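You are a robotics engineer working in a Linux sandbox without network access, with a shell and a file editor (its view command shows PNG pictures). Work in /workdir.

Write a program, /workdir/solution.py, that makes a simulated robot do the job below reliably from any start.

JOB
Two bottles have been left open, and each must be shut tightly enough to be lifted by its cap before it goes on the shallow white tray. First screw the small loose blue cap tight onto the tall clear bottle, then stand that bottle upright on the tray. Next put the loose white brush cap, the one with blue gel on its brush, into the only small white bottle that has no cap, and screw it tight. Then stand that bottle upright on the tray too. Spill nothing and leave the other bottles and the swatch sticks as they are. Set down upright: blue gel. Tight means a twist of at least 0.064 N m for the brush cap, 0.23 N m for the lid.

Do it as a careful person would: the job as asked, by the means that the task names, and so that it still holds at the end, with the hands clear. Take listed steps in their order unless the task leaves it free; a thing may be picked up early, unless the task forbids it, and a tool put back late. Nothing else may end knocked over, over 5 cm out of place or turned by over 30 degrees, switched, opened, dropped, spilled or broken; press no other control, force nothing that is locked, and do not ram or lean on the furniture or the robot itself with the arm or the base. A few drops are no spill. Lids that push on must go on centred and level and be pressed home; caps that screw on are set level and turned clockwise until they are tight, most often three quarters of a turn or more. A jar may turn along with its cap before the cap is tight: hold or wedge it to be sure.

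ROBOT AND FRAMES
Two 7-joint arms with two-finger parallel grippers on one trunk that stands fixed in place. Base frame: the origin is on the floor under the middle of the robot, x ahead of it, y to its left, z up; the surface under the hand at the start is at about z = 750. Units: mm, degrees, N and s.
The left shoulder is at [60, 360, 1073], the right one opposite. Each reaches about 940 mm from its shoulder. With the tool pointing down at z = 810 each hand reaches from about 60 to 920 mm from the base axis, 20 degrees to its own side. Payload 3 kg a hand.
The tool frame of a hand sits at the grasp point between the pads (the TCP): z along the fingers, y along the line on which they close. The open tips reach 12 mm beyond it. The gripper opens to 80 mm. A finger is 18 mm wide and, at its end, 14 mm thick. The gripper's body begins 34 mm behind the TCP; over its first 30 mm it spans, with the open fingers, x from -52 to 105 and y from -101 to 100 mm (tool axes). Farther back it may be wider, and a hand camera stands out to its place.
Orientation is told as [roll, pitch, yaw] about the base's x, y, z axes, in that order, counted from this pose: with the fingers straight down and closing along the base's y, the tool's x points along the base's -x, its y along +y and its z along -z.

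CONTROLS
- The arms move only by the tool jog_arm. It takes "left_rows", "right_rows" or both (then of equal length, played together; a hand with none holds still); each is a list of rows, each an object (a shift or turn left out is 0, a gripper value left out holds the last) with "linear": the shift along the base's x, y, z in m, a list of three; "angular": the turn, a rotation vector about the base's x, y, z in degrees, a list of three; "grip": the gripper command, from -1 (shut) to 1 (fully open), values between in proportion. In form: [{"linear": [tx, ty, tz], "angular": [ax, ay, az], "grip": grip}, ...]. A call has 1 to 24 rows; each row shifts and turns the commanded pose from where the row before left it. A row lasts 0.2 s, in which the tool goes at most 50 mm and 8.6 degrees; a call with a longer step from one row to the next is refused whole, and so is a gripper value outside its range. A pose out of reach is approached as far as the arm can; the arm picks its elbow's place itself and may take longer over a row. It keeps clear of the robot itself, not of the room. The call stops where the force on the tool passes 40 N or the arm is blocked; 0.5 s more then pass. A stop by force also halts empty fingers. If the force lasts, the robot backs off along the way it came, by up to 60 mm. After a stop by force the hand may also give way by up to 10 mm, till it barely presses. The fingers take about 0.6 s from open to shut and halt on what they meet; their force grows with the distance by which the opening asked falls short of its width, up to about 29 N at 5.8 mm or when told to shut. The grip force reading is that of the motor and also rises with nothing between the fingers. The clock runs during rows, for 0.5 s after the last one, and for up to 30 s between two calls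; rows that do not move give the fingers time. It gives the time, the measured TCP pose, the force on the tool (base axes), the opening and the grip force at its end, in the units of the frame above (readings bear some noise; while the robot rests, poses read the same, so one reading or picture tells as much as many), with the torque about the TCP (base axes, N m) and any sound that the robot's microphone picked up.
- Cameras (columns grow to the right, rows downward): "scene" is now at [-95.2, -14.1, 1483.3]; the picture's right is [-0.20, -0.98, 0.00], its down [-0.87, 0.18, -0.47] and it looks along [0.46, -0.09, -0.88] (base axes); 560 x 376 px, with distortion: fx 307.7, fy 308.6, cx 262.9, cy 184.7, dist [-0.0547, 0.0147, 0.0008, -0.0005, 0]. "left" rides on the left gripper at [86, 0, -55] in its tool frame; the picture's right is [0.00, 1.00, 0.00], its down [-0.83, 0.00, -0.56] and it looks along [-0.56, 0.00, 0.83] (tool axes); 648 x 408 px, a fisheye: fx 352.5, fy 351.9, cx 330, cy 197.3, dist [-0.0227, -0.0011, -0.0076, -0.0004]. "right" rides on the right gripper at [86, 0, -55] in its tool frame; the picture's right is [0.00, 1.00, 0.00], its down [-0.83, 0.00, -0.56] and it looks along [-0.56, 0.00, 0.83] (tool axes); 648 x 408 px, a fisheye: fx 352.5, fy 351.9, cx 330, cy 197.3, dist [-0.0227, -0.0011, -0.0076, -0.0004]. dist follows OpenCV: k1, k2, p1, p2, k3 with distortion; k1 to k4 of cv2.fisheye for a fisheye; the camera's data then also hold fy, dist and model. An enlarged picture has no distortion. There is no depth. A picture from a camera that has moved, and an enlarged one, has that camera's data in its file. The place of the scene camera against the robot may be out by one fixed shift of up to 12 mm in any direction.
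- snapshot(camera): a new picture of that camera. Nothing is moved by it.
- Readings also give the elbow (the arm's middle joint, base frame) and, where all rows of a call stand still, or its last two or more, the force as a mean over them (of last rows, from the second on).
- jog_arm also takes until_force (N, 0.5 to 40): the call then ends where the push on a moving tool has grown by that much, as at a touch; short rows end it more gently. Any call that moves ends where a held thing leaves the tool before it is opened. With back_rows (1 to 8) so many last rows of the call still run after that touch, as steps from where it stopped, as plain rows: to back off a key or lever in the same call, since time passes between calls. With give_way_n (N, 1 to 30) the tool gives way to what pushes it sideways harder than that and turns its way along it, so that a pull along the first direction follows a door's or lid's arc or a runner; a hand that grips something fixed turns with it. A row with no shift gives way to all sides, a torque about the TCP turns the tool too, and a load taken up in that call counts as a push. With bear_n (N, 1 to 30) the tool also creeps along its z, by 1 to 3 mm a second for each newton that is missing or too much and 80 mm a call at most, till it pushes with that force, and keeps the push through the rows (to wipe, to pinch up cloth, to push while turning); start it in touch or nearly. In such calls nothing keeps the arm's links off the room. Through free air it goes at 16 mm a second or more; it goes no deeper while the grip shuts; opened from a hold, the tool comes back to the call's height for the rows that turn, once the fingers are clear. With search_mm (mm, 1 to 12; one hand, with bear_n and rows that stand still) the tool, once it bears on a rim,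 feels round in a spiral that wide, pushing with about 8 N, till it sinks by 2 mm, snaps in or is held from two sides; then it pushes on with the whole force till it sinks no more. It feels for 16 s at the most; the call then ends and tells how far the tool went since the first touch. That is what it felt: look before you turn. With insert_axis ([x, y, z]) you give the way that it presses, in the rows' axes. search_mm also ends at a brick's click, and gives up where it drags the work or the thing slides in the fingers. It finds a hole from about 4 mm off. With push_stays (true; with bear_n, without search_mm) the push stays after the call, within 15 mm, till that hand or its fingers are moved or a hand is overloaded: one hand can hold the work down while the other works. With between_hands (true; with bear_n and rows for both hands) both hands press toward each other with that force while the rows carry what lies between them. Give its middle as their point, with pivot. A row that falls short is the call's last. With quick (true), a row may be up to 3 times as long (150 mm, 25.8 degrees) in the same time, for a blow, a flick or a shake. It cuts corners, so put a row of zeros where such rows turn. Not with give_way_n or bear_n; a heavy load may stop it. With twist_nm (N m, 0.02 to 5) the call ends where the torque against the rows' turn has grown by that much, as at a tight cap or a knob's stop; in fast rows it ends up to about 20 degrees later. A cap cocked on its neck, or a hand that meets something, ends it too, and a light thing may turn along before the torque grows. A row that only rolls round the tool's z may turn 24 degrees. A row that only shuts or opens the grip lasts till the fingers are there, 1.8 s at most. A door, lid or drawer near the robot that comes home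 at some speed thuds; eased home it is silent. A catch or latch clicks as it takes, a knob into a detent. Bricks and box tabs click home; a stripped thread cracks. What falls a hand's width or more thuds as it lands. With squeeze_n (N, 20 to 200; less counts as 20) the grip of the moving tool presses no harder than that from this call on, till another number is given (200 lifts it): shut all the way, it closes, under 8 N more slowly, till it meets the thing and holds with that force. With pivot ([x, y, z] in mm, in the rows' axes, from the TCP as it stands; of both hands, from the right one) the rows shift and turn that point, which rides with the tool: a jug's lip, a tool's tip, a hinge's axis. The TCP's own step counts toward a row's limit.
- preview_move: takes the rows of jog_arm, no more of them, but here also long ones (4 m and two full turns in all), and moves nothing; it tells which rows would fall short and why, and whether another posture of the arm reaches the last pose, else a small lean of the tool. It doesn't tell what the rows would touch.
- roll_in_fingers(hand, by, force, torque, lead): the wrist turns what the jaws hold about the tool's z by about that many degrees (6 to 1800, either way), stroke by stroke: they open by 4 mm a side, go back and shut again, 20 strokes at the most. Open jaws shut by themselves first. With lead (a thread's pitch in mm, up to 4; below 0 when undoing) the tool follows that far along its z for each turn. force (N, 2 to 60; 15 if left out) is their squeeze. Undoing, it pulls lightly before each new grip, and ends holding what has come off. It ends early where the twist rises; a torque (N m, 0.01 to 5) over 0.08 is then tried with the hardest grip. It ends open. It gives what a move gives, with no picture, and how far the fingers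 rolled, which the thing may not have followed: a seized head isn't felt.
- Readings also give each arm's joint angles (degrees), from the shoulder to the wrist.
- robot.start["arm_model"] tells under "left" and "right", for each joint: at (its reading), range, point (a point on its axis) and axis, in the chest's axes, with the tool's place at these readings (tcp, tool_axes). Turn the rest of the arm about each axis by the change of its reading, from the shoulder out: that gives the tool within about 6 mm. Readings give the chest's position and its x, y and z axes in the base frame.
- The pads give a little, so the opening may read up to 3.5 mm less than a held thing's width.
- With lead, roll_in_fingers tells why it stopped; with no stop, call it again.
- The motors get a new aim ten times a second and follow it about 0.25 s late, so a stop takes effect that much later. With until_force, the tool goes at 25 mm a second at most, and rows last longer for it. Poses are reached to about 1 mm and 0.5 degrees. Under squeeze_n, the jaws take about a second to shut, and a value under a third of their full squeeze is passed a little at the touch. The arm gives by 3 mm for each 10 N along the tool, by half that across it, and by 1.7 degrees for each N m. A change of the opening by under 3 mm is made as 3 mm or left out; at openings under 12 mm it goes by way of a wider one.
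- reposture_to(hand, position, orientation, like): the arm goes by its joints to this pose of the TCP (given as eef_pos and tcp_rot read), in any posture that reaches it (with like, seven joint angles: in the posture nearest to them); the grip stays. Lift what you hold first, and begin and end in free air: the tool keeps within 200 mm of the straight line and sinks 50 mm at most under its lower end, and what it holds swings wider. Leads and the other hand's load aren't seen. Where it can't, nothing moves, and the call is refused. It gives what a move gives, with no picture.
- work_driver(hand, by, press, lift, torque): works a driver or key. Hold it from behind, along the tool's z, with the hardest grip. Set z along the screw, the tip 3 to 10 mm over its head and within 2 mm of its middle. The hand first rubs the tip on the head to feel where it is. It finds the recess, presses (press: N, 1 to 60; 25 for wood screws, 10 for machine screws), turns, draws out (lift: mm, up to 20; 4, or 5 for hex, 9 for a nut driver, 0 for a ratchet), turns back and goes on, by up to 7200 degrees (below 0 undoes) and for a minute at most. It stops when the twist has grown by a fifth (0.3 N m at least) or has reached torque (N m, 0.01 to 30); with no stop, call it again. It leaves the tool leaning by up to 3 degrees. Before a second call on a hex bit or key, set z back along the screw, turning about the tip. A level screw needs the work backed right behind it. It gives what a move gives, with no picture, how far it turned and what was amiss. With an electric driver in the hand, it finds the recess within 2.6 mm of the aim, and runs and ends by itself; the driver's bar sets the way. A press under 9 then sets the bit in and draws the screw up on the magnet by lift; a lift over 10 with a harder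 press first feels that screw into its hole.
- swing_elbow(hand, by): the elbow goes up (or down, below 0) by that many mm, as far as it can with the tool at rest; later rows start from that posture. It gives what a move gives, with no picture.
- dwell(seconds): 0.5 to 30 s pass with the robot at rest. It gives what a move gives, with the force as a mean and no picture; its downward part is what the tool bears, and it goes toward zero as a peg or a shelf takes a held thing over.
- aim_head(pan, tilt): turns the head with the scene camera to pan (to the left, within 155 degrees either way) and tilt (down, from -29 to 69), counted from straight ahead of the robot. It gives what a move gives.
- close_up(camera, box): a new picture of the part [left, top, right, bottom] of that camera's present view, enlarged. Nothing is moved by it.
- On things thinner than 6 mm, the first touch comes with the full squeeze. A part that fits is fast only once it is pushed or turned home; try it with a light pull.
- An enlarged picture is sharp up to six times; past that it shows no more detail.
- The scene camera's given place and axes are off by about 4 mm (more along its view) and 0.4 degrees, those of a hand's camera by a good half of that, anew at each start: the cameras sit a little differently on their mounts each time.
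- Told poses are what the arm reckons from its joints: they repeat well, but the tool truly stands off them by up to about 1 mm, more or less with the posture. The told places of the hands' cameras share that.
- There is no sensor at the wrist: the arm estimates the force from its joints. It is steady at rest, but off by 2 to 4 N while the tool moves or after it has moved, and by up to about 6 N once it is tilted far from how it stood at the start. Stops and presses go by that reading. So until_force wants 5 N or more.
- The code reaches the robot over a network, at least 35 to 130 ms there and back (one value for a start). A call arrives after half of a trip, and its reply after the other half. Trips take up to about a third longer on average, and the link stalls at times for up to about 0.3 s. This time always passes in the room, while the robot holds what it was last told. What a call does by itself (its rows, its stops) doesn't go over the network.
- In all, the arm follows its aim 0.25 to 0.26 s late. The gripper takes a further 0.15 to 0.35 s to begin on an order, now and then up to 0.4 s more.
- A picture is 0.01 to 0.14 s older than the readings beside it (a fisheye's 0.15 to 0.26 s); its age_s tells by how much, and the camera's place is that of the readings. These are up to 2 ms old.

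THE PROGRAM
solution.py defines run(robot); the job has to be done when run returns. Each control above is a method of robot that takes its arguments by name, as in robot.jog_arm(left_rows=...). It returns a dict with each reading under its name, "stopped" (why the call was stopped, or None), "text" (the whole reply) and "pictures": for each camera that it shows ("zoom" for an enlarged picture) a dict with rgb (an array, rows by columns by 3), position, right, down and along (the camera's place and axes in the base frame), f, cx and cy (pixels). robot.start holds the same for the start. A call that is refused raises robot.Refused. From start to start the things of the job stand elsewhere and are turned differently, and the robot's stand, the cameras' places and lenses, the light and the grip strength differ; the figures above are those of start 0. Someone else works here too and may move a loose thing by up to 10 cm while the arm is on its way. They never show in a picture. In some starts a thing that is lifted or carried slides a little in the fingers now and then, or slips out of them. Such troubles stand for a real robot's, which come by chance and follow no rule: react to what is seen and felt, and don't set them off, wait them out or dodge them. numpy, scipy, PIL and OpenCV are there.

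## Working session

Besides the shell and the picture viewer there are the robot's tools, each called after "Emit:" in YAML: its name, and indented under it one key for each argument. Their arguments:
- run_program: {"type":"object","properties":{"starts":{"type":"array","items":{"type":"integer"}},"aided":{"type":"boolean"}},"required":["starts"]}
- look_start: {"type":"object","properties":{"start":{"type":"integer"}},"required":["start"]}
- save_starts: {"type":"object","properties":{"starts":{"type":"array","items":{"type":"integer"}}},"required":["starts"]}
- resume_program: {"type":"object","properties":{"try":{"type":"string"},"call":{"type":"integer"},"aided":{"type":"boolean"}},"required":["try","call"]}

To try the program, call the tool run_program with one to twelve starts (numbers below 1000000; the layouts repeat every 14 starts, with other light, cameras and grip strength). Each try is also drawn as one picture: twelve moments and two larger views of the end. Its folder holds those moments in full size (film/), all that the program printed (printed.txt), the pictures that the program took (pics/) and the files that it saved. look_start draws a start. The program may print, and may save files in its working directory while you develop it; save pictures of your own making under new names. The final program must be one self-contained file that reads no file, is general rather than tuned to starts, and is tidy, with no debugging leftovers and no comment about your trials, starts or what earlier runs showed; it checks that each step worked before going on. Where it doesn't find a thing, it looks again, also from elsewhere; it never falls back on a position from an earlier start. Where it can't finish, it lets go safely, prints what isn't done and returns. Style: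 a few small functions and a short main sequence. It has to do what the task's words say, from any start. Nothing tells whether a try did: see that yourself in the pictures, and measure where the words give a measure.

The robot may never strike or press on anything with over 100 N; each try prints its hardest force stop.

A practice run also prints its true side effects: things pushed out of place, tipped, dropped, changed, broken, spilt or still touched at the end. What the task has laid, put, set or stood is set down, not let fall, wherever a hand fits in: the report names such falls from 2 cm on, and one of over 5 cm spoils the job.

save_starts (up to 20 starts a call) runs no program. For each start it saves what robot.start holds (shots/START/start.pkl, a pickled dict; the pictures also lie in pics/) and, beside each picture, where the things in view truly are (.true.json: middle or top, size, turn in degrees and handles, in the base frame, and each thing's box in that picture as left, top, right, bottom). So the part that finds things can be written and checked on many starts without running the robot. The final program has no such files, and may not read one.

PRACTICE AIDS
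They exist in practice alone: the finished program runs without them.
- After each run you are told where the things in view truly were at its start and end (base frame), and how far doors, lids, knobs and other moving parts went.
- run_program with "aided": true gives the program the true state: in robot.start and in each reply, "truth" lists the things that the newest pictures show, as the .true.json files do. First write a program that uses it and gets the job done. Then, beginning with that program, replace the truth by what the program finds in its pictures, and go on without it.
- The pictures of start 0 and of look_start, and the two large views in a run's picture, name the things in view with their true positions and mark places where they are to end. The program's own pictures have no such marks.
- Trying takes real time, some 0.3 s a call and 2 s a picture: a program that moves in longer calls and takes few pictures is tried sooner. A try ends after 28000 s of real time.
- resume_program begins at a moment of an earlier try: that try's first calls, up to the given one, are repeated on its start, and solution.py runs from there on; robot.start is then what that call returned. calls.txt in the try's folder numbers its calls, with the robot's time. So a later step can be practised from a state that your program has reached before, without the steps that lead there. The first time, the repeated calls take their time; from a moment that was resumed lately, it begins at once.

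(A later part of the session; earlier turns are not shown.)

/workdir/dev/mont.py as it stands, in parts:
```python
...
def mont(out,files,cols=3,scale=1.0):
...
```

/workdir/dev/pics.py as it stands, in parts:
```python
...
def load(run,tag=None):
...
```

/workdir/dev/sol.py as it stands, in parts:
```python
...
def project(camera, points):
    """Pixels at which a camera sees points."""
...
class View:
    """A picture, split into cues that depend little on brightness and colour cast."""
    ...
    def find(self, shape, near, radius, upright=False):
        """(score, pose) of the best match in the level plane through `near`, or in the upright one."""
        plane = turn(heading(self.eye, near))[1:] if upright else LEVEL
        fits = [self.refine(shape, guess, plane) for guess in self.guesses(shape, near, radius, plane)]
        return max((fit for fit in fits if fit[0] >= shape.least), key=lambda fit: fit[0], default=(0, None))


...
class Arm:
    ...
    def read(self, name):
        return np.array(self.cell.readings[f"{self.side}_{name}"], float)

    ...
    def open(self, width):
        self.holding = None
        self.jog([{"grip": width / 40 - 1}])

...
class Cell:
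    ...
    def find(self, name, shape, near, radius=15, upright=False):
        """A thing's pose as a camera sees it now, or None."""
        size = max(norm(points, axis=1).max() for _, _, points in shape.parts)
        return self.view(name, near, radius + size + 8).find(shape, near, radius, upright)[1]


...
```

View /workdir/runs/044_start1010/film.png

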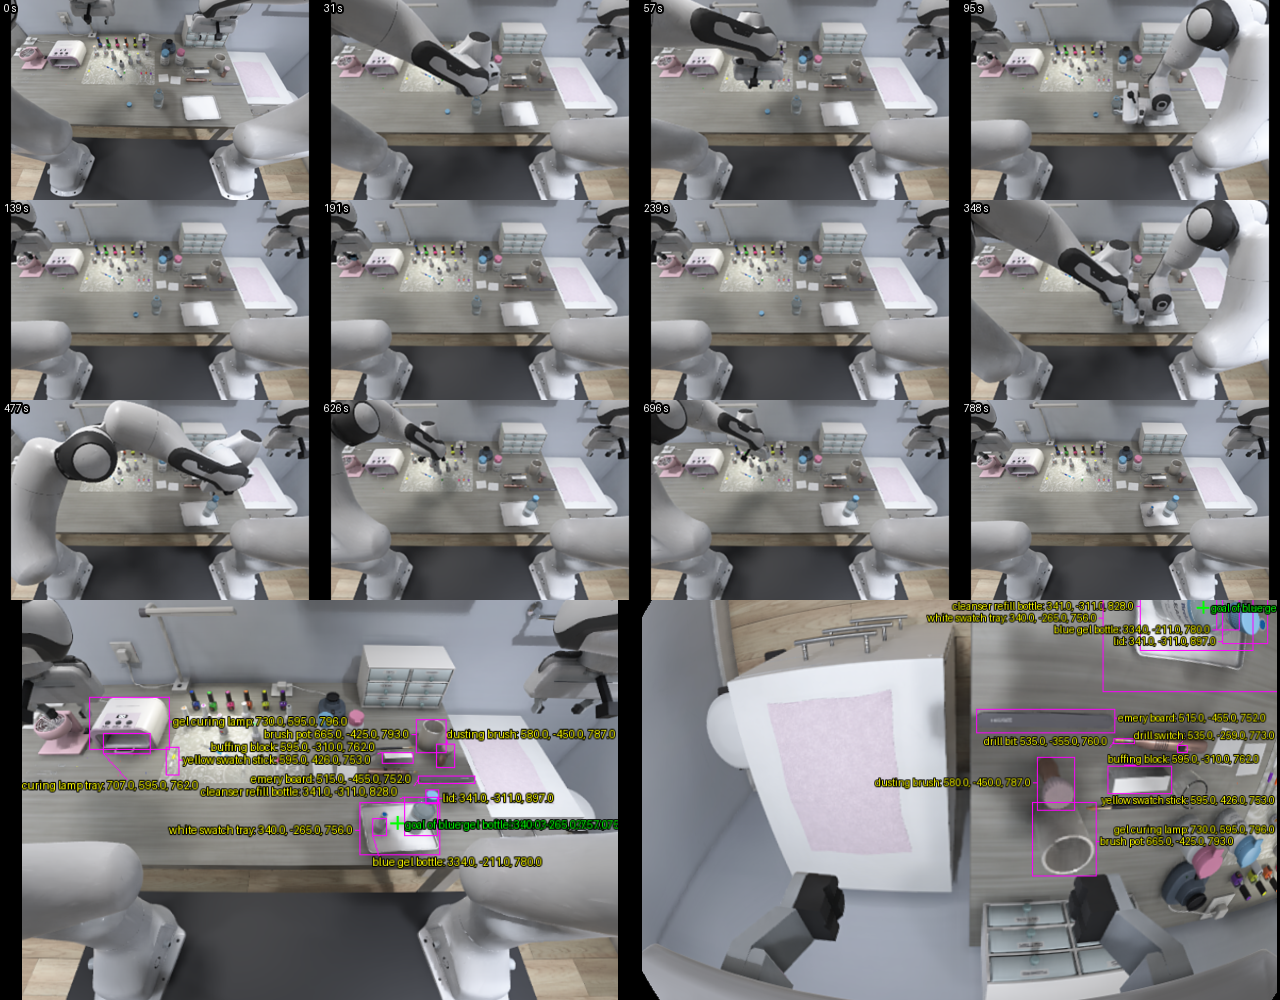

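View /workdir/runs/044_start1009/film.png

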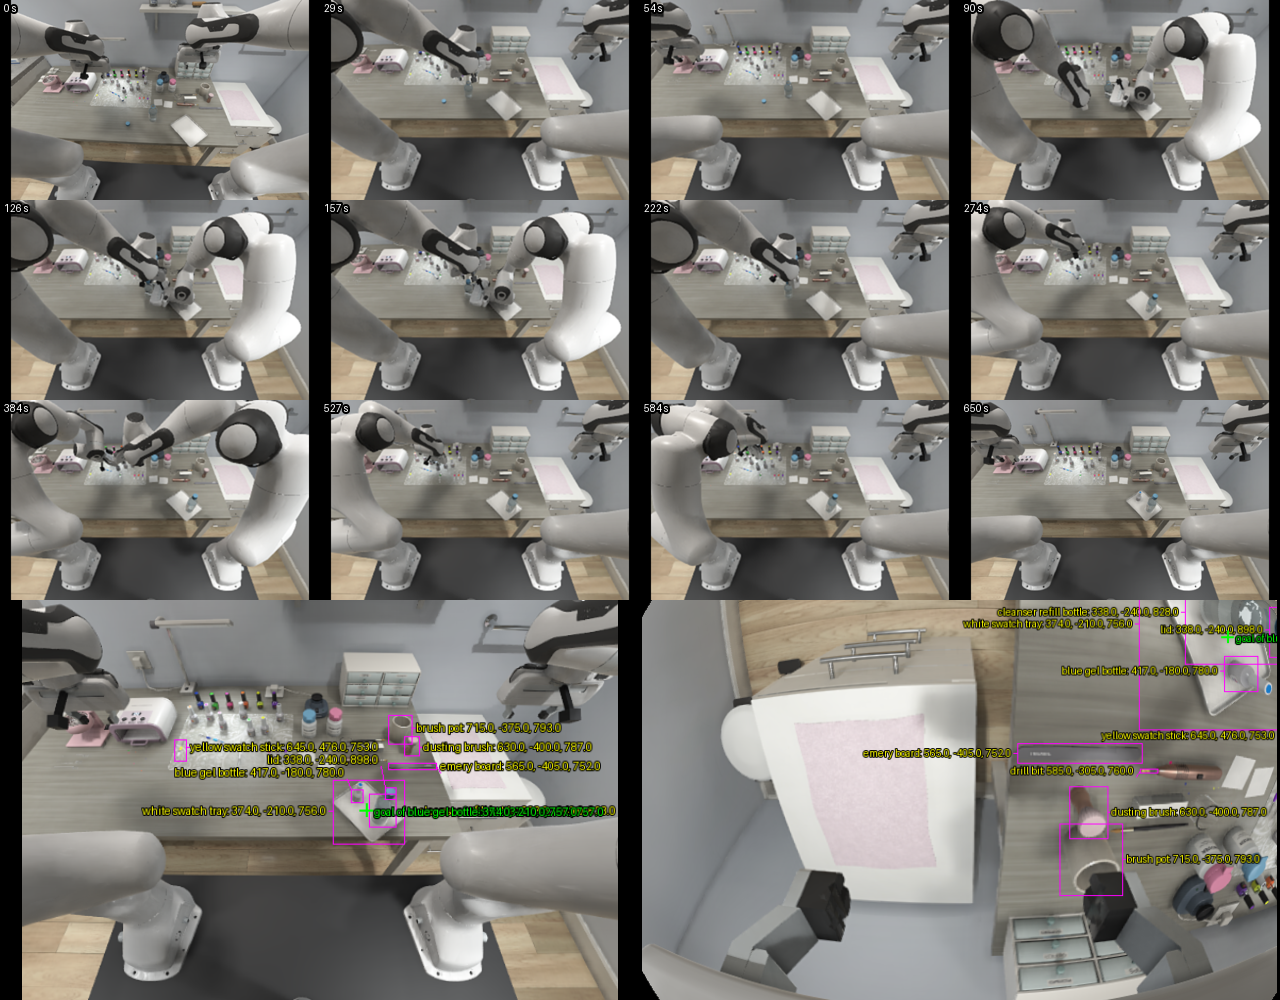

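```bash
cd /workdir && ls runs/044_start1010 runs/044_start1010/film && ls runs/044_start1010/pics | wc -l && cat solution.py
```

```text
runs/044_start1010:
calls.txt
film
film.png
pics
printed.txt
solution.py

runs/044_start1010/film:
00_0s.png
01_31s.png
02_57s.png
03_95s.png
04_139s.png
05_191s.png
06_239s.png
07_348s.png
08_477s.png
09_626s.png
10_696s.png
11_788s.png
298
"""Screw the caps onto the clear bottle and the gel bottle and stand both on the tray.

Things are found by matching their outlines in the pictures. The left hand does
the work; the right one holds the clear bottle and lends its camera.
Lengths are in mm, angles in degrees; a pose is [x, y, z, yaw] in the base frame.
"""
import time
from collections import namedtuple
from itertools import islice

import cv2
import numpy as np
from numpy.linalg import norm
from scipy.optimize import minimize
from scipy.spatial.transform import Rotation

TABLE = 750
LID_Z = TABLE + 8           # middle of the loose lid
RING_Z = TABLE + 131        # blue ring on the clear bottle's neck
SHUT_Z = TABLE + 144        # middle of the lid once it is screwed on
BRUSH_Z = TABLE + 10.5      # axis of the lying brush cap
NECK_Z = TABLE + 47.5       # middle of the gel bottle's black neck
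DISC_Z = TABLE + 78         # top of the brush cap once it is screwed on
RIM_Z = TABLE + 12          # rim of the tray
CLEAR_Z = TABLE + 230       # a hand at this height passes over everything
HOME = {"left": (430, 500, 1080), "right": (450, -560, 1080)}
AREAS = [(400, 150), (650, 200), (400, -200), (580, -50)]
UP = np.array([0.0, 0.0, 1.0])
LEVEL = np.eye(3)[:2]
TOOL_DOWN = np.diag([-1.0, 1.0, -1.0])


class Trouble(Exception):
    """A step did not work."""


# ---------------------------------------------------------------- geometry

def unit(angle):
    return np.array([np.cos(np.radians(angle)), np.sin(np.radians(angle)), 0.0])


def turn(angle):
    """Matrix that turns row vectors about the vertical."""
    return np.array([unit(angle), unit(angle + 90), UP])


def turned(points, plane, angle):
    return Rotation.from_rotvec(np.cross(*plane) * angle, degrees=True).apply(points)


def at(point, z):
    return np.array([point[0], point[1], z], float)


def apart(a, b):
    return np.hypot(a[0] - b[0], a[1] - b[1])


def heading(a, b):
    return np.degrees(np.arctan2(b[1] - a[1], b[0] - a[0]))


def wrist(yaw):
    """The same yaw within the left wrist's range."""
    return (yaw + 255) % 360 - 255


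def inside(tray, point):
    """How far a point lies inside the tray's rim."""
    return min((95, 75) - abs(turn(tray[3]) @ (point[:3] - tray[:3]))[:2])


def lathe(*circles):
    """Points of an upright round body, given as (radius, height) pairs."""
    return np.array([r * unit(a) + z * UP for r, z in circles for a in range(0, 360, 10)])


def lying(*circles):
    return lathe(*circles)[:, [2, 0, 1]]


# A part is (cue, sign, points): a convex body that shows more (+1) or less (-1) of
# the cue than what is around it. grain is the size of the search grid's cells.
Shape = namedtuple("Shape", "name parts least grain angles", defaults=(1, (0,)))
LID = Shape("blue lid", [("blue", 1, lathe((13.9, -8), (13.9, 7), (12.9, 8)))], 0.42, 1.5)
HOLLOW = Shape("lid's hollow", [("light", -1, lathe((11.7, 8)))], 0.35)
SHUT = Shape("shut clear bottle", [("blue", 1, lathe((13.6, -13.8), (13.9, 7), (12.9, 8)))], 0.42, 1.5)
RING = Shape("open clear bottle", [("blue", 1, lathe((13.5, -0.8), (13.9, 0), (13.5, 0.8))),
                                   ("blue", -1, lathe((10, 0)))], 0.26)
NECK = Shape("open gel bottle", [("dark", 1, lathe((6.7, -6), (6.7, 2.5), (6.1, 5.5)))], 0.45)
DISC = Shape("shut gel bottle", [("blue", 1, lathe((6.3, 0)))], 0.52)
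BRUSH = Shape("brush cap", [("light", 1, lying((8.1, -35), (9.1, -34), (9.1, 0))),
                            ("blue", 1, lying((2, 1), (2, 27.3))),
                            ("dark", 1, lying((2.4, 27.4), (2.4, 34.3)))], 0.22, 1, range(0, 360, 8))
TIP = Shape("brush tip", [("blue", 1, lathe((2.1, 7), (2.1, 22))),
                          ("dark", 1, lathe((2, 0), (2, 7)))], 0.18, 0.6, range(-18, 19, 6))
STEM = Shape("brush stem", [("blue", 1, lathe((1.9, -1), (1.9, 9)))], 0.12, 0.6)
TRAY = Shape("tray", [("pale", 1, np.vstack([lathe((12, 0)) + (x, y, 0) for x in (-83.5, 83.5)
                                             for y in (-63.5, 63.5)]))], 0.52, 3, range(0, 180, 3))


# ---------------------------------------------------------------- seeing

def project(camera, points):
    """Pixels at which a camera sees points."""
    axes = np.array([camera["right"], camera["down"], camera["along"]])
    x, y, z = np.moveaxis((points - np.asarray(camera["position"])) @ axes.T, -1, 0)
    r, k = np.hypot(x, y) + 1e-9, camera.get("dist", ())
    t, k = (np.arctan2(r, z), k) if camera.get("model") == "fisheye" else (r / np.maximum(z, 1), k[:2])
    t = t * (1 + sum(c * t ** (2 * i + 2) for i, c in enumerate(k))) / r
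    return np.float32(np.stack([camera["f"] * t * x + camera["cx"],
                                camera.get("fy", camera["f"]) * t * y + camera["cy"]], -1))


class View:
    """A picture, split into cues that depend little on brightness and colour cast."""

    def __init__(self, picture, shift):
        self.eye = np.asarray(picture["position"]) + shift
        self.camera = dict(picture, position=self.eye)
        log = np.log(cv2.GaussianBlur(np.float32(picture["rgb"]), (0, 0), 0.7) + 10)
        tint = log - log.mean(2, keepdims=True)
        r, g, b = np.moveaxis(tint - np.median(tint, axis=(0, 1)), -1, 0)
        low, high = log.min(2), log.max(2)
        patch = cv2.getStructuringElement(cv2.MORPH_ELLIPSE, (21, 21))
        self.cues = {"blue": np.clip(np.minimum(b - r, 4 * np.minimum(g - r, b - g)) / 0.35 - 0.3, 0, 1),
                     "dark": np.clip((np.median(high) - high) / 0.7 - 0.4, 0, 1),
                     "light": 2 * low,
                     "pale": cv2.morphologyEx(3 * low, cv2.MORPH_CLOSE, patch)}

    def sample(self, cue, pixels):
        return cv2.remap(self.cues[cue], np.float32(pixels), None, cv2.INTER_LINEAR, borderValue=np.nan)

    def contrasts(self, shape, pose, plane, band):
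        """For each part, how much its cue drops across its outline within a band."""
        reach = max(band * shape.grain * self.camera["f"] / norm(pose[:3] - self.eye), 2.5)
        steps = np.linspace(-1, 1, 16)
        weights = -np.sin(3 * steps) / 5
        result = []
        for cue, sign, points in shape.parts:
            hull = cv2.convexHull(project(self.camera, turned(points, plane, pose[3]) + pose[:3]))[:, 0]
            hull = np.vstack([hull, hull[:1]])
            way = np.r_[0, np.cumsum(norm(np.diff(hull, axis=0), axis=1))]
            marks = np.linspace(0, way[-1], 120, endpoint=False)
            line = np.stack([np.interp(marks, way, h) for h in hull.T], -1)
            out = (np.roll(line, -1, 0) - np.roll(line, 1, 0))[:, ::-1] * (1, -1)
            out *= reach / (norm(out, axis=1, keepdims=True) + 1e-9)
            across = self.sample(cue, line[:, None] + steps[:, None] * out[:, None])
            result.append(np.nan_to_num(np.tanh(sign * across @ weights)).mean())
        return np.array(result)

    def guesses(self, shape, near, radius, plane):
        """The few poses on a grid in a plane at which the shape's edges match best."""
        flat = np.linalg.inv(np.vstack([plane, near[:3] - self.eye]))[:, :2] / shape.grain
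        size = int(max(norm(points @ flat, axis=1).max() for _, _, points in shape.parts)) + 6
        half = radius + size * shape.grain
        cells = np.dstack(np.meshgrid(*[np.arange(-half, half, shape.grain)] * 2))
        grid = cells @ plane + near[:3]
        pixels = project(self.camera, grid)
        match = np.zeros((len(shape.angles), *cells.shape[:2]), np.float32)
        for cue, sign, points in shape.parts:
            edges = np.nan_to_num(np.gradient(cv2.GaussianBlur(self.sample(cue, pixels), (0, 0), 1.2)))
            edges *= sign / (np.hypot(*edges) + 0.1)
            for i, angle in enumerate(shape.angles):
                corners = cv2.convexHull(np.int32(np.round(turned(points, plane, angle) @ flat + size)))
                mask = cv2.fillConvexPoly(np.zeros((2 * size + 1, 2 * size + 1), np.float32), corners, 1)
                slopes = np.gradient(mask)
                match[i] += sum(cv2.filter2D(e, -1, s) for e, s in zip(edges, slopes)) / np.hypot(*slopes).sum()
        best = match.max(0) * (norm(cells, axis=2) <= radius)
        peaks = zip(*np.nonzero((best == cv2.dilate(best, np.ones((size, size)))) & (best > 0.05)))
        return [np.r_[grid[v, u], shape.angles[match[:, v, u].argmax()]]
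                for v, u in sorted(peaks, key=lambda peak: -best[peak])[:6]]

    def refine(self, shape, pose, plane):
        """Shift and turn a guess till its outer outlines fit; gives (score, pose)."""
        outer = shape._replace(parts=[part for part in shape.parts if part[1] > 0])
        free = np.vstack([np.c_[plane, (0, 0)], (0, 0, 0, 1)])[:2 + (len(shape.angles) > 1)]
        for band in (4, 1.3):
            simplex = np.eye(len(free) + 1, len(free), -1) * band * shape.grain / 2
            fit = minimize(lambda q: -np.mean(self.contrasts(outer, pose + q @ free, plane, band)), simplex[0],
                           method="Nelder-Mead", options={"initial_simplex": simplex, "xatol": 0.03})
            pose = pose + fit.x @ free
        return min(self.contrasts(shape, pose, plane, 4) + self.contrasts(shape, pose, plane, 1.3)) / 2, pose

    def find(self, shape, near, radius, upright=False):
        """(score, pose) of the best match in the level plane through `near`, or in the upright one."""
        plane = turn(heading(self.eye, near))[1:] if upright else LEVEL
        fits = [self.refine(shape, guess, plane) for guess in self.guesses(shape, near, radius, plane)]
        return max((fit for fit in fits if fit[0] >= shape.least), key=lambda fit: fit[0], default=(0, None))


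# ---------------------------------------------------------------- the robot

class Arm:
    """One arm; it keeps count of the pose that it has been told to take."""

    def __init__(self, cell, side):
        self.cell, self.side, self.posture = cell, side, None
        self.holding = None     # while a thing is held: the hand's pose at which it last rested
        self.aim, self.aim_turn = self.position, self.rotation
        self.angles = np.r_[self.read("tcp_rot")[1:], 0]    # pitch, yaw, and spin about the fingers

    def read(self, name):
        return np.array(self.cell.readings[f"{self.side}_{name}"], float)

    @property
    def position(self):
        return self.read("eef_pos")

    @property
    def rotation(self):
        return Rotation.from_euler("xyz", self.read("tcp_rot"), degrees=True)

    @property
    def axes(self):
        return self.rotation.as_matrix() @ TOOL_DOWN

    def jog(self, rows, **options):
        return self.cell.call("jog_arm", **{f"{self.side}_rows": rows}, **options)["stopped"]

    def go(self, to=None, pitch=None, yaw=None, spin=None, step=45, swing=8, **options):
        """Move in a straight line; tells whether the touch asked for ended the move."""
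        to = self.aim if to is None else np.array(to[:3], float)
        goal = [old if new is None else new for old, new in zip(self.angles, (pitch, yaw, spin))]
        count = int(max(norm(to - self.aim) / step, norm(goal - self.angles) / swing)) + 1
        angles = np.linspace(self.angles, goal, count + 1)
        turns = [self.aim_turn, *Rotation.from_euler("zyz", angles[1:, [2, 0, 1]], degrees=True)]
        rows = [{"linear": list((to - self.aim) / count / 1000), "angular": list((b * a.inv()).as_rotvec(degrees=True))}
                for a, b in zip(turns, turns[1:])]
        stopped = None
        while rows and not stopped:
            stopped, rows = self.jog(rows[:24], **options), rows[24:]
        misses = [np.degrees((t * self.rotation.inv()).magnitude()) for t in turns]
        self.aim = self.position if stopped or norm(self.position - to) > 2 else to
        self.angles = angles[np.argmin(misses) if misses[-1] > 4 else -1]
        self.aim_turn = self.rotation if misses[-1] > (4 if self.holding else 1) else turns[-1]
        if self.holding and self.read("grip_width") < 10:
            self.holding = None
            raise Trouble("a thing slipped out of the fingers")
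        if stopped and (not options or "limit" in stopped):
            raise Trouble(f"the {self.side} arm was stopped: {stopped}")
        if not stopped and (norm(self.position - to) > 40 or misses[-1] > 10):
            raise Trouble(f"the {self.side} arm does not reach {to.round()}")
        return bool(stopped)

    def rise(self, by, **options):
        return self.go(self.aim + by * UP, **options)

    def travel(self, to, pitch=0, yaw=0, spin=0):
        """Go up, over and down to a pose."""
        self.go(at(self.aim, max(self.aim[2], CLEAR_Z)))
        self.go(at(to, max(to[2], CLEAR_Z)), pitch, yaw, spin)
        self.go(to)

    def settle(self, to, step=15):
        """Go to a point and nudge away what the joints' friction leaves."""
        self.go(to, step=step)
        for _ in range(6):
            if norm(to - self.position) < 0.55:
                break
            self.go(self.aim + 0.7 * (to - self.position))

    def open(self, width):
        self.holding = None
        self.jog([{"grip": width / 40 - 1}])

    def grasp(self, to, width):
        """Shut the fingers at a point on a thing of a known width."""
        self.settle(to, step=10)
        self.jog([{"grip": -1}])
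        if not width - 4.5 < self.read("grip_width") < width + 2:
            raise Trouble(f"the {self.side} hand missed its grip")
        self.mark_rest()

    def mark_rest(self):
        self.holding = (self.position, *self.angles)

    def put_back(self):
        """Set what is held back where it last rested, and let go of it."""
        if self.holding:
            point, *angles = self.holding
            if self.aim[2] > point[2] + 10:
                self.travel(point + 15 * UP, *angles)
            if self.aim[2] > point[2] + 2:
                self.go(at(self.aim, point[2]), step=3, until_force=6)
        self.open(min(self.read("grip_width") + 20, 80))

    def park(self):
        """Draw back from the work and go out of the scene camera's way, always in one posture."""
        if self.aim[2] < CLEAR_Z:
            self.go(self.aim - self.axes[:, 2] * (110 if self.angles[0] > 60 else 40), step=20)
        self.travel(HOME[self.side])
        if self.posture is None:
            self.posture = self.read("joint angles")
        if max(abs(self.read("joint angles") - self.posture)) > 20:
            self.cell.call("reposture_to", hand=self.side, position=list(HOME[self.side]),
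                           orientation=[0, 0, 0], like=list(self.posture))


class Cell:
    """The robot, its cameras, and where the things were last seen."""

    def __init__(self, robot):
        self.robot, self.readings, self.places = robot, robot.start, {}
        self.left, self.right = Arm(self, "left"), Arm(self, "right")
< truncated lines 329-446 >
...([np.c_[np.eye(2), np.c_[-np.eye(2), ray[:2] / ray[2]] @ axes] for _, ray, axes in views])
    fit, misfit = np.linalg.lstsq(rows, np.concatenate([point[:2] for point, _, _ in views]), rcond=None)[:2]
    cell.left.park()
    ring = np.r_[fit[:2], RING_Z, 0]
    seen = cell.find("scene", RING, ring, 30)
    if misfit[0] > 2 or norm(fit[2:]) > 10 or seen is None:
        raise Trouble("the views of the clear bottle disagree")
    cell.shifts["left"] += fit[2:]
    cell.shifts["scene"] += (ring - seen)[:3]
    cell.places[RING.name] = ring


def find_tray(cell):
    cell.left.park()
    tray = survey(cell, TRAY, RIM_Z)
    cell.places[TRAY.name] = locate(cell, TRAY, RIM_Z) if tray is None else tray
    return cell.places[TRAY.name]


# ---------------------------------------------------------------- the clear bottle

def approach_way(bottle):
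    return heading((330, -400), bottle)


def hold_bottle(cell, shape):
    """Take the clear bottle from the side with the right hand, watching that it stays put."""
    cell.right.open(80)
    for _ in range(3):
        top = cell.places[shape.name]
        way = approach_way(top)
        for back, z in ((130, CLEAR_Z), (130, TABLE + 100), (90, TABLE + 72), (50, TABLE + 71)):
            cell.right.go(at(top, z) - back * unit(way), 90, way - 180)
            seen = cell.find("scene", shape, top, 30)
            if seen is None or apart(seen, top) > 5:
                break
        else:
            return cell.right.grasp(at(top, z), 56)
        cell.right.park()
        locate(cell, shape, top[2])
        cell.left.park()
    raise Trouble("the clear bottle does not stay put")


def beyond(lid, ring):
    """Whether the left hand can take the lid while the right one holds the bottle."""
    return (lid - ring)[:3] @ unit(approach_way(ring)) > 60


def make_room(cell, lid, tray):
    """Ease the held bottle away from the lid where the left hand would not fit between them."""
    ring, right = cell.places[RING.name], cell.right
    for spot in (ring[:3] + far * unit(angle) for far in range(10, 130, 10) for angle in range(0, 360, 20)):
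        away = (spot - ring[:3]) @ unit(heading(lid, ring)) >= 0
        if away and apart(spot, lid) > 105 and inside(tray, spot) < -38 and spot[0] >= min(ring[0], lid[0], tray[0]):
            right.rise(3)
            right.go(right.aim + spot - ring[:3], step=8)
            right.rise(-3)
            right.mark_rest()
            cell.places[RING.name] = np.r_[spot, 0]
            return
    raise Trouble("there is no room to take the lid")


def turn_lid_over(cell):
    """Pass the lid to the right hand, which takes it from the other side and sets it beside the bottle."""
    left, right, tray = cell.left, cell.right, cell.places[TRAY.name]
    spot = at((tray[0], max(tray[1], cell.places[RING.name][1]) + 190), LID_Z + 6.5)
    meeting, side = np.array([420, 0, CLEAR_Z + 70]), unit(90)
    left.park()
    right.put_back()
    right.park()
    right.open(48)
    left.travel(meeting + 50 * side, 90, 90)
    right.travel(meeting - 50 * side, 90, -90, 90)
    left.settle(meeting + 6.5 * side)
    right.grasp(meeting - 6.5 * side, 28)
    right.holding = (spot, 0, 0, 0)
    left.open(48)
    left.go(meeting + 80 * side)
    clear_hands(cell)


def pick_lid(cell):
    """Take the lid from above; gives its middle in the tool's frame."""
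    left, ring = cell.left, cell.places[RING.name]

    def stance(lid):
        if apart(lid, ring) < 95 or (cell.right.holding and not beyond(lid, ring)):
            raise Trouble("the lid lies too near the bottle")
        return lid[:3] + 42 * UP, 0, wrist(heading(lid, ring))

    left.open(48)
    lid = hover(cell, LID, LID_Z, stance)
    hollow = cell.view("left", lid, 35).contrasts(HOLLOW, lid, LEVEL, 1.3)[0]
    left.grasp(lid[:3] + 6.5 * UP, 28)
    if hollow > HOLLOW.least:
        turn_lid_over(cell)
        raise Trouble("the lid had to be turned over first")
    held = left.axes.T @ (lid[:3] - left.position) * (1, 0, 1)
    left.go(at(left.aim, RING_Z + 65), step=20)
    return held


def seat_lid(cell, held):
    """Lower the lid over the neck till it rests on the thread."""
    left, ring = cell.left, cell.places[RING.name]

    def seated():
        lid = cell.find("left", LID._replace(least=0.2), left.position + left.axes @ held, 10, upright=True)
        return lid is not None and lid[2] < SHUT_Z + 7

    left.go(at(ring, left.aim[2]), step=25)
    left.go(yaw=50, swing=20)
    for _ in range(3):
        left.settle(at(ring, RING_Z + 62))
        ring = cell.find("left", RING, ring)
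        if ring is None:
            raise Trouble("the clear bottle's neck is not under the lid")
        left.settle(at(ring, SHUT_Z + 21) - left.axes @ held)
        left.rise(-26, step=3, until_force=6)
        if not seated():
            left.go(bear_n=6, search_mm=4)
        if seated():
            return left.mark_rest()
    raise Trouble("the lid does not go over the neck")


def put_lid_on(cell):
    calibrate(cell)
    tray, lid = find_tray(cell), locate(cell, LID, LID_Z)
    cell.left.park()
    if apart(lid, cell.places[RING.name]) < 100:
        hold_bottle(cell, RING)
        make_room(cell, lid, tray)
    if not beyond(lid, cell.places[RING.name]):
        clear_hands(cell)
    elif not cell.right.holding:
        hold_bottle(cell, RING)
    held = pick_lid(cell)
    if not cell.right.holding:
        cell.left.park()
        hold_bottle(cell, RING)
    seat_lid(cell, held)
    cell.places[SHUT.name] = np.r_[at(cell.places[RING.name], SHUT_Z), 0]


def regrasp_lid(cell, yaw):
    left = cell.left
    left.open(45)
    left.go(at(left.aim, max(left.aim[2], SHUT_Z + 45)))
    left.go(at(cell.places[SHUT.name], SHUT_Z + 45), yaw=yaw)
    lid = cell.find("left", SHUT, at(left.position, SHUT_Z + 1))
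    if lid is None:
        raise Trouble("the lid is not on the neck")
    left.grasp(at(lid, SHUT_Z + 7), 28)


def tighten_lid(cell):
    """Turn the lid back a little, then on in small steps till both hands feel that it is tight."""
    left, right, twists = cell.left, cell.right, []
    if not right.holding:
        hold_bottle(cell, SHUT)
        regrasp_lid(cell, 10)
        left.go(yaw=50, swing=6, bear_n=5)
    while len(twists) < 10 or np.mean(twists[-5:-1]) - np.median(twists) < 0.3:
        if len(twists) > 200:
            raise Trouble("the lid does not get tight")
        if left.angles[1] < -140:
            regrasp_lid(cell, 20)
        left.go(yaw=left.angles[1] - 4, bear_n=5)
        twists.append((left.read("moment")[2] - right.read("moment")[2]) / 2)
    clear_hands(cell)


# ---------------------------------------------------------------- the gel bottle

def pick_brush(cell):
    """Take the lying cap aslant and swing it upright; gives its tip in the tool's frame."""
    left = cell.left

    def grip_point(pose):
        return pose[:3] - 18 * unit(pose[3]) + 8 * UP

    left.open(32)
    brush = hover(cell, BRUSH, BRUSH_Z, lambda p: (grip_point(p) + 30 * UP, 40, wrist(p[3] - 180)))
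    left.go(grip_point(brush) + 25 * UP, yaw=wrist(brush[3] - 180))
    left.grasp(grip_point(brush), 18.5)
    held = left.axes.T @ (brush[:3] + 34.3 * unit(brush[3]) - left.position) * (1, 0, 1)
    left.go(at(left.aim, TABLE + 150), step=20)
    left.go(pitch=-50)
    return held


def brush_offset(cell, neck, part, held):
    """From the neck to a part of the brush, by the two hands' cameras, which look at right angles."""
    offset = np.zeros(3)
    for name in ("right", "left"):
        view = cell.view(name, neck[:3] + 20 * UP, 40)
        seen = view.find(NECK._replace(least=0.3), neck, 10, upright=True)[1]
        brush = view.find(part, cell.left.position + cell.left.axes @ held, 16, upright=True)[1]
        if seen is None or brush is None or abs(brush[3]) > 9:
            raise Trouble(f"the {part.name} is not upright over the gel bottle's neck")
        across = unit(heading(view.eye, neck) + 90)
        offset += across * (across @ (brush - seen)[:3])
        offset[2] = brush[2] - seen[2]
    return offset


def lower_brush(cell, neck, part, held, by, aside=0):
    """Centre a part of the brush over the neck and go down till it touches; gives how far it went."""
    left = cell.left
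    for _ in range(4):
        over = left.position + aside - at(brush_offset(cell, neck, part, held), 0)
        if apart(over, left.position) < 0.55:
            break
        left.settle(over)
    left.rise(-by, step=3, until_force=6)
    return over[2] - left.position[2]


def insert_brush(cell, neck, held, yaw=-48):
    """Thread the brush into the neck and leave the cap resting on the thread."""
    left, right = cell.left, cell.right
    left.go(yaw=yaw)
    over = at(neck, NECK_Z + 26) - left.axes @ held
    left.go(at(over, left.aim[2]), step=25)
    left.go(over, step=20)
    right.travel(at(neck, CLEAR_Z) - 200 * unit(yaw + 90), -20, yaw + 90)
    for aside in (0, unit(0), unit(120), unit(240)):
        tip = brush_offset(cell, neck, TIP, held)
        held = left.axes.T @ (neck[:3] + tip - left.position)
        left.rise(15 - tip[2])
        if lower_brush(cell, neck, TIP, held, 31, aside) > 27:
            break
        left.go(at(left.aim, over[2]), step=10)
    else:
        raise Trouble("the brush does not go into the neck")
    lower_brush(cell, neck, STEM, held + 21.5 * UP @ left.axes, 26)
    right.park()
    left.open(34)
    left.go(left.aim - 40 * left.axes[:, 2], step=15)
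    cell.places[DISC.name] = np.r_[at(neck, DISC_Z + 4), 0]


def put_brush_in(cell):
    neck = hover(cell, NECK, NECK_Z, lambda p: (p[:3] + 55 * UP, 0, -150))
    cell.places.setdefault(BRUSH.name, neck)
    locate(cell, BRUSH, BRUSH_Z)
    insert_brush(cell, neck, pick_brush(cell))


def seat_brush(cell):
    """Pinch a cap that leans on the neck's rim upright, so that it sinks; gives its top."""
    left, neck = cell.left, cell.places[NECK.name]
    for _ in range(4):
        left.open(44)
        top = pinpoint(cell, DISC, DISC_Z + 4)
        if top[2] < DISC_Z + 6.5:
            return top
        left.go(yaw=heading(neck, top) % 180 - 90, swing=20)
        left.grasp(at(neck, DISC_Z - 2), 18.5)
    raise Trouble("the brush cap does not sink onto its thread")


def tighten_brush(cell):
    """Screw the cap down, pressing ever harder so that the mat holds the bottle against the twist."""
    left = cell.left
    top = spot = seat_brush(cell)
    for press, by in ((8, 270), (8, 270), (8, 120), (15, 90), (28, 90)):
        left.go(yaw=60, swing=20)
        left.grasp(at(top, DISC_Z - 8), 18.5)
        left.go(at(spot, left.aim[2]), yaw=60 - by, swing=6, bear_n=press)
        left.open(36)
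        cell.places[DISC.name] = np.r_[at(left.position, top[2]), 0]
        top = pinpoint(cell, DISC, DISC_Z)
    if abs(top[2] - DISC_Z) > 2:
        raise Trouble("the brush cap has not gone down its thread")


# ---------------------------------------------------------------- the tray

def along(tray, toward):
    """The tray's long axis, pointing the given way."""
    return unit(tray[3]) * np.sign(unit(tray[3]) @ toward[:3])


def take_by_cap(cell, shape, z, yaw, grip, width):
    cell.left.open(width + 20)
    cap = pinpoint(cell, shape, z)
    cell.left.go(yaw=yaw, swing=20)
    cell.left.grasp(cap[:3] + grip * UP, width)


def carry(cell, shape, z, route):
    """Carry a bottle just high enough for the tray's rim, making up for any slide in the fingers."""
    left = cell.left
    left.rise(21, step=8)
    for point in route:
        for leg in np.linspace(left.aim, point, int(apart(left.aim, point) / 70) + 2)[1:]:
            cap = cell.find("left", shape._replace(least=0.3), at(left.position, z + 14), upright=True)
            if cap is not None and cap[2] < z + 18:
                left.rise(z + 21 - cap[2], step=8)
            left.go(at(leg, left.aim[2]), step=12)


def set_down(cell, shape, z, radius):
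    """Lower the bottle till it touches, let go, and see that it stands on the tray."""
    left = cell.left
    if not left.rise(-30, step=3, until_force=6):
        raise Trouble(f"the {shape.name} did not come along with its cap")
    left.open(left.read("grip_width") + 25)
    cell.places[shape.name] = np.r_[at(left.aim, z + 4), 0]
    cap = pinpoint(cell, shape, z + 4)
    if abs(cap[2] - z - 3.5) > 3 or inside(find_tray(cell), cap) < radius:
        raise Trouble(f"the {shape.name} does not stand on the tray")


def see_clear_bottle(cell):
    """Where the clear bottle stands on the tray."""
    lid = cell.find("scene", SHUT, cell.places[SHUT.name], 100)
    if lid is None:
        lid = locate(cell, SHUT, SHUT_Z + 4)
    if inside(cell.places[TRAY.name], lid) < 28:
        raise Trouble("the clear bottle is no longer on the tray")
    return lid


def place_clear_bottle(cell):
    tray = find_tray(cell)
    take_by_cap(cell, SHUT, SHUT_Z, yaw=-60, grip=3, width=28)
    carry(cell, SHUT, SHUT_Z, [tray[:3] + 45 * along(tray, (-0.5, -1, 0))])
    set_down(cell, SHUT, SHUT_Z, radius=28)


def place_gel_bottle(cell):
    """Draw it out in front of the other bottles and bring it to the tray's free end."""
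    tray = find_tray(cell)
    way = along(tray, see_clear_bottle(cell) - tray)
    spot = tray[:3] - 54 * way
    take_by_cap(cell, DISC, DISC_Z, yaw=wrist(heading((0, 0), way)), grip=-8, width=18.5)
    start = cell.left.aim
    front = start - (np.clip(start[0] - tray[0] - 100, 0, 100), 0, 0)
    lead = 150 * unit(heading(spot, front))
    detour = [front, spot + lead - way * max(lead @ way + 10, 0)] if inside(tray, start) < -100 else []
    carry(cell, DISC, DISC_Z, detour + [spot])
    set_down(cell, DISC, DISC_Z, radius=17)


# ---------------------------------------------------------------- the job

def clear_hands(cell):
    for arm in sorted((cell.left, cell.right), key=lambda arm: bool(arm.holding)):
        arm.put_back()
        arm.park()


def works(cell, name, step):
    try:
        step(cell)
    except (Trouble, cell.robot.Refused) as trouble:
        print(f"Could not {name}: {trouble}.")
        return False
    return True


STEPS = [("put the lid on the clear bottle", put_lid_on),
         ("screw the lid tight", tighten_lid),
         ("stand the clear bottle on the tray", place_clear_bottle),
         ("put the brush cap into the gel bottle", put_brush_in),
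         ("screw the brush cap tight", tighten_brush),
         ("stand the gel bottle on the tray", place_gel_bottle),
         ("see that the clear bottle still stands", see_clear_bottle)]


def run(robot):
    cell, steps = Cell(robot), list(STEPS)
    for _ in range(8):
        if steps and works(cell, "clear the hands", clear_hands):
            while steps and works(cell, *steps[0]):
                del steps[0]
    works(cell, "clear the hands", clear_hands)
    print(f"Not done: {'; '.join(name for name, _ in steps)}." if steps else "Both bottles are shut and on the tray.")
```

```bash
cd /workdir && sed -n 329,446p solution.py; tail -25 runs/044_start1009/calls.txt | cut -c1-220; ls runs/044_start1009/pics | tail -16; cat dev/mont.py | head -30
```

```text
                      **{axis: moved @ first[axis] for axis in ("right", "down", "along")})
        size = np.array(first["rgb"].shape[1::-1])
        reach = max(half * camera["f"] / norm(point[:3] - camera["position"]), 32)
        if reach > 0.4 * size[1]:
            picture = self.call("snapshot", camera=name)["pictures"][name]
        else:
            middle = np.clip(project(camera, point[:3]), reach, size - reach)
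            box = [int(edge) for edge in (*(middle - reach), *(middle + reach))]
            picture = self.call("close_up", camera=name, box=box)["pictures"]["zoom"]
        return View(picture, axes @ self.shifts[name])

    def find(self, name, shape, near, radius=15, upright=False):
        """A thing's pose as a camera sees it now, or None."""
        size = max(norm(points, axis=1).max() for _, _, points in shape.parts)
        return self.view(name, near, radius + size + 8).find(shape, near, radius, upright)[1]


# ---------------------------------------------------------------- finding things

def survey(cell, shape, z):
    """The scene camera's best match on the whole table, or None."""
    fits = [cell.view("scene", at(area, z), 210).find(shape, at(area, z), 300) for area in AREAS]
    return max(fits, key=lambda fit: fit[0])[1]


def likely_spots(cell, shape, z):
    if shape.name in cell.places:
        yield cell.places[shape.name]
    seen = None if shape is BRUSH else survey(cell, shape, z)
    if seen is not None:
        yield seen
    yield from AREAS


def locate(cell, shape, z):
    """Search from high up with the left hand's camera, spot by spot."""
    for spot in likely_spots(cell, shape, z):
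        cell.left.travel(at(spot, max(CLEAR_Z, z + 140)), 20, 0)
        pose = cell.find("left", shape, at(spot, z), 200)
        pose = pose if pose is None else cell.find("left", shape, pose)
        if pose is not None:
            cell.places[shape.name] = pose
            return pose
    raise Trouble(f"the {shape.name} is nowhere to be seen")


def hover(cell, shape, z, stance):
    """Bring the left hand to stance(pose) and give the thing's pose as seen from there."""
    pose = cell.places.get(shape.name)
    for _ in range(4):
        pose = locate(cell, shape, z) if pose is None else pose
        cell.left.travel(*stance(pose))
        seen = cell.find("left", shape, pose)
        if seen is not None and apart(seen, pose) < 8 and unit(seen[3]) @ unit(pose[3]) > 0.99:
            cell.places[shape.name] = seen
            return seen
        pose = seen
    raise Trouble(f"the {shape.name} is not where it seemed to be")


def sights(cell, shape, pose, stations):
    """Look at a thing from (yaw, setback) stations; yields (point, ray, tool axes) where it shows."""
    for yaw, setback in stations:
        cell.left.go(pose[:3] + 50 * UP + setback * unit(yaw))
        cell.left.go(yaw=yaw, swing=20)
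        view = cell.view("left", pose, 35)
        seen = view.find(shape, pose, 15)[1]
        if seen is not None:
            yield seen[:3], seen[:3] - view.eye, cell.left.axes


def pinpoint(cell, shape, z):
    """Hover over a cap and measure its place and height from two sides that are free of glare."""
    pose = cell.places[shape.name]
    for _ in range(3):
        if apart(cell.left.aim, pose) > 20:
            cell.left.travel(pose[:3] + 50 * UP, 0, -170)
        cell.left.go(at(cell.left.aim, pose[2] + 50))
        pair = list(islice(sights(cell, shape, pose, [(-170, 0), (-50, 0), (40, 0), (-110, 0)]), 2))
        if len(pair) == 2:
            (a, ray_a, _), (b, ray_b, _) = pair
            s, t = np.linalg.lstsq(np.c_[ray_a, -ray_b], b - a, rcond=None)[0]
            if norm(a + s * ray_a - b - t * ray_b) < 4:
                cell.places[shape.name] = np.r_[(a + s * ray_a + b + t * ray_b) / 2, 0]
                return cell.places[shape.name]
        pose = locate(cell, shape, z)
    raise Trouble(f"the {shape.name} is not where it seemed to be")


def calibrate(cell):
    """Measure on the clear bottle's ring how far the left and the scene camera are off."""
    ring = hover(cell, RING, RING_Z, lambda p: (p[:3] + 50 * UP + 60 * unit(20), 0, 20))
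    views = list(sights(cell, RING, ring, [(20, 60), (20, 0), (-160, 0), (-160, 60)]))
    if len(views) < 4:
        raise Trouble("the clear bottle went out of sight")
    rows = np.vstack([np.c_[np.eye(2), np.c_[-np.eye(2), ray[:2] / ray[2]] @ axes] for _, ray, axes in views])
    fit, misfit = np.linalg.lstsq(rows, np.concatenate([point[:2] for point, _, _ in views]), rcond=None)[:2]
    cell.left.park()
    ring = np.r_[fit[:2], RING_Z, 0]
    seen = cell.find("scene", RING, ring, 30)
    if misfit[0] > 2 or norm(fit[2:]) > 10 or seen is None:
        raise Trouble("the views of the clear bottle disagree")
    cell.shifts["left"] += fit[2:]
    cell.shifts["scene"] += (ring - seen)[:3]
    cell.places[RING.name] = ring


def find_tray(cell):
    cell.left.park()
    tray = survey(cell, TRAY, RIM_Z)
    cell.places[TRAY.name] = locate(cell, TRAY, RIM_Z) if tray is None else tray
    return cell.places[TRAY.name]


# ---------------------------------------------------------------- the clear bottle

def approach_way(bottle):
    return heading((330, -400), bottle)
520 621.5 s jog_arm
521 622.3 s jog_arm
522 623.2 s jog_arm
523 623.7 s close_up
524 624.6 s jog_arm
525 626.6 s jog_arm
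526 627.1 s close_up
527 628.4 s jog_arm
528 629.4 s jog_arm
529 634.0 s jog_arm
530 635.5 s jog_arm
531 637.4 s reposture_to
532 637.8 s close_up
533 638.9 s close_up
534 640.0 s close_up
535 641.1 s close_up
536 642.5 s close_up
537 644.0 s jog_arm
538 644.8 s jog_arm
539 645.5 s jog_arm
540 646.3 s jog_arm
541 647.1 s jog_arm
542 647.9 s jog_arm
543 648.7 s jog_arm
544 649.5 s jog_arm
565_zoom.json
565_zoom.png
573_zoom.json
573_zoom.png
576_zoom.json
576_zoom.png
582_zoom.json
582_zoom.png
583_zoom.json
583_zoom.png
584_zoom.json
584_zoom.png
585_zoom.json
585_zoom.png
586_zoom.json
586_zoom.png
import sys
from PIL import Image
def mont(out,files,cols=3,scale=1.0):
    ims=[Image.open(f).convert('RGB') if isinstance(f,str) else Image.fromarray(f) for f in files]
    ims=[i.resize((int(i.width*scale),int(i.height*scale)),Image.LANCZOS) for i in ims]
    w=max(i.width for i in ims)
    rows=[ims[k:k+cols] for k in range(0,len(ims),cols)]
    W=Image.new('RGB',(w*min(cols,len(ims)),sum(max(i.height for i in r) for r in rows)))
    y=0
    for r in rows:
        for k,i in enumerate(r): W.paste(i,(k*w,y))
        y+=max(i.height for i in r)
    W.save(out)
if __name__=='__main__': mont(sys.argv[1],sys.argv[4:],int(sys.argv[2]),float(sys.argv[3]))
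```

```bash
cd /workdir && cat runs/044_start1009/pics/576_zoom.json; echo; cat > dev/endcheck.py <<'E'
import sys, glob, json, numpy as np
from PIL import Image, ImageDraw
sys.path.insert(0,'dev')
import sol
from mont import mont
tiles=[]
for d in sorted(glob.glob('runs/04[34]_start10*')):
    fs=sorted(glob.glob(d+'/pics/*_zoom.json'))
    pics=[]
    for f in fs[-9:]:
        c=json.load(open(f)); c['rgb']=np.array(Image.open(f[:-5]+'.png').convert('RGB'))
        if 'f' not in c: c['f']=c['fx']
        pics.append(c)
    hand=[p for p in pics if p['position'][2]<1200][-2:]
    rays=[]
    for p in hand:
        v=sol.View(p,np.zeros(3)); h,w=p['rgb'].shape[:2]
        r=np.array(p['along'])+np.array(p['right'])*(w/2-p['cx'])/p['f']+np.array(p['down'])*(h/2-p['cy'])/p['f']
        near=v.eye+r*(sol.DISC_Z+4-v.eye[2])/r[2]
        s,q=v.find(sol.DISC,near,15); rays.append((q[:3],q[:3]-v.eye))
    (a,ra),(b,rb)=rays
    s,t=np.linalg.lstsq(np.c_[ra,-rb],b-a,rcond=None)[0]
    top=(a+s*ra+b+t*rb)/2
    print(d,top.round(1),'|',open(d+'/printed.txt').read().strip().replace('\n',' / '))
    best=None
    for p in [p for p in pics if p['position'][2]>1200][-5:-1]:
        u=sol.project(p,top-np.array([0,0,30.])); h,w=p['rgb'].shape[:2]
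        m=min(u[0],w-u[0],u[1],h-u[1])
        if best is None or m>best[0]: best=(m,p,u)
    _,p,u=best; R=170*p['f']/np.linalg.norm(top-np.array(p['position']))
    im=Image.fromarray(p['rgb']).crop((int(u[0]-R),int(u[1]-R),int(u[0]+R),int(u[1]+R))).resize((300,300),Image.LANCZOS)
    ImageDraw.Draw(im).text((4,4),d[-4:],fill=(255,255,0))
    tiles.append(np.array(im))
mont('dev/ends_final.png',tiles,5)
E
python3 dev/endcheck.py
```

```text
{"position": [363.8, -112.2, 936.1], "right": [0.7681, 0.6403, 0.0004], "down": [0.5286, -0.6344, 0.564], "along": [0.3614, -0.433, -0.8258], "f": 1164.0, "cx": 336.9, "cy": 211.0, "age_s": 0.18}
runs/043_start1000 [ 364.6 -135.7  828.2] | Both bottles are shut and on the tray.
runs/043_start1001 [ 390.9 -198.5  828.8] | Both bottles are shut and on the tray.
runs/043_start1002 [ 333.9 -239.2  831.9] | Both bottles are shut and on the tray.
runs/043_start1003 [ 376.4 -152.5  828.7] | Both bottles are shut and on the tray.
runs/043_start1004 [370.2 -43.2 832.2] | Both bottles are shut and on the tray.
runs/043_start1005 [ 415.5 -263.1  829.9] | Both bottles are shut and on the tray.
runs/043_start1006 [ 289.5 -191.8  829. ] | Both bottles are shut and on the tray.
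runs/044_start1007 [ 377.4 -162.5  831.3] | Both bottles are shut and on the tray.
runs/044_start1008 [436.  -38.7 832.6] | Both bottles are shut and on the tray.
runs/044_start1009 [ 417.5 -178.4  832.1] | Could not put the brush cap into the gel bottle: a thing slipped out of the fingers. / Both bottles are shut and on the tray.
runs/044_start1010 [ 333.2 -210.5  827.7] | Could not put the lid on the clear bottle: a thing slipped out of the fingers. / Could not put the lid on the clear bottle: the lid had to be turned over first. / Both bottles are shut and on the tray.
runs/044_start1011 [ 408.5 -118.4  830.5] | Both bottles are shut and on the tray.
runs/044_start1012 [ 262.8 -259.5  829.1] | Both bottles are shut and on the tray.
runs/044_start1013 [ 446.2 -180.8  831.5] | Both bottles are shut and on the tray.
```

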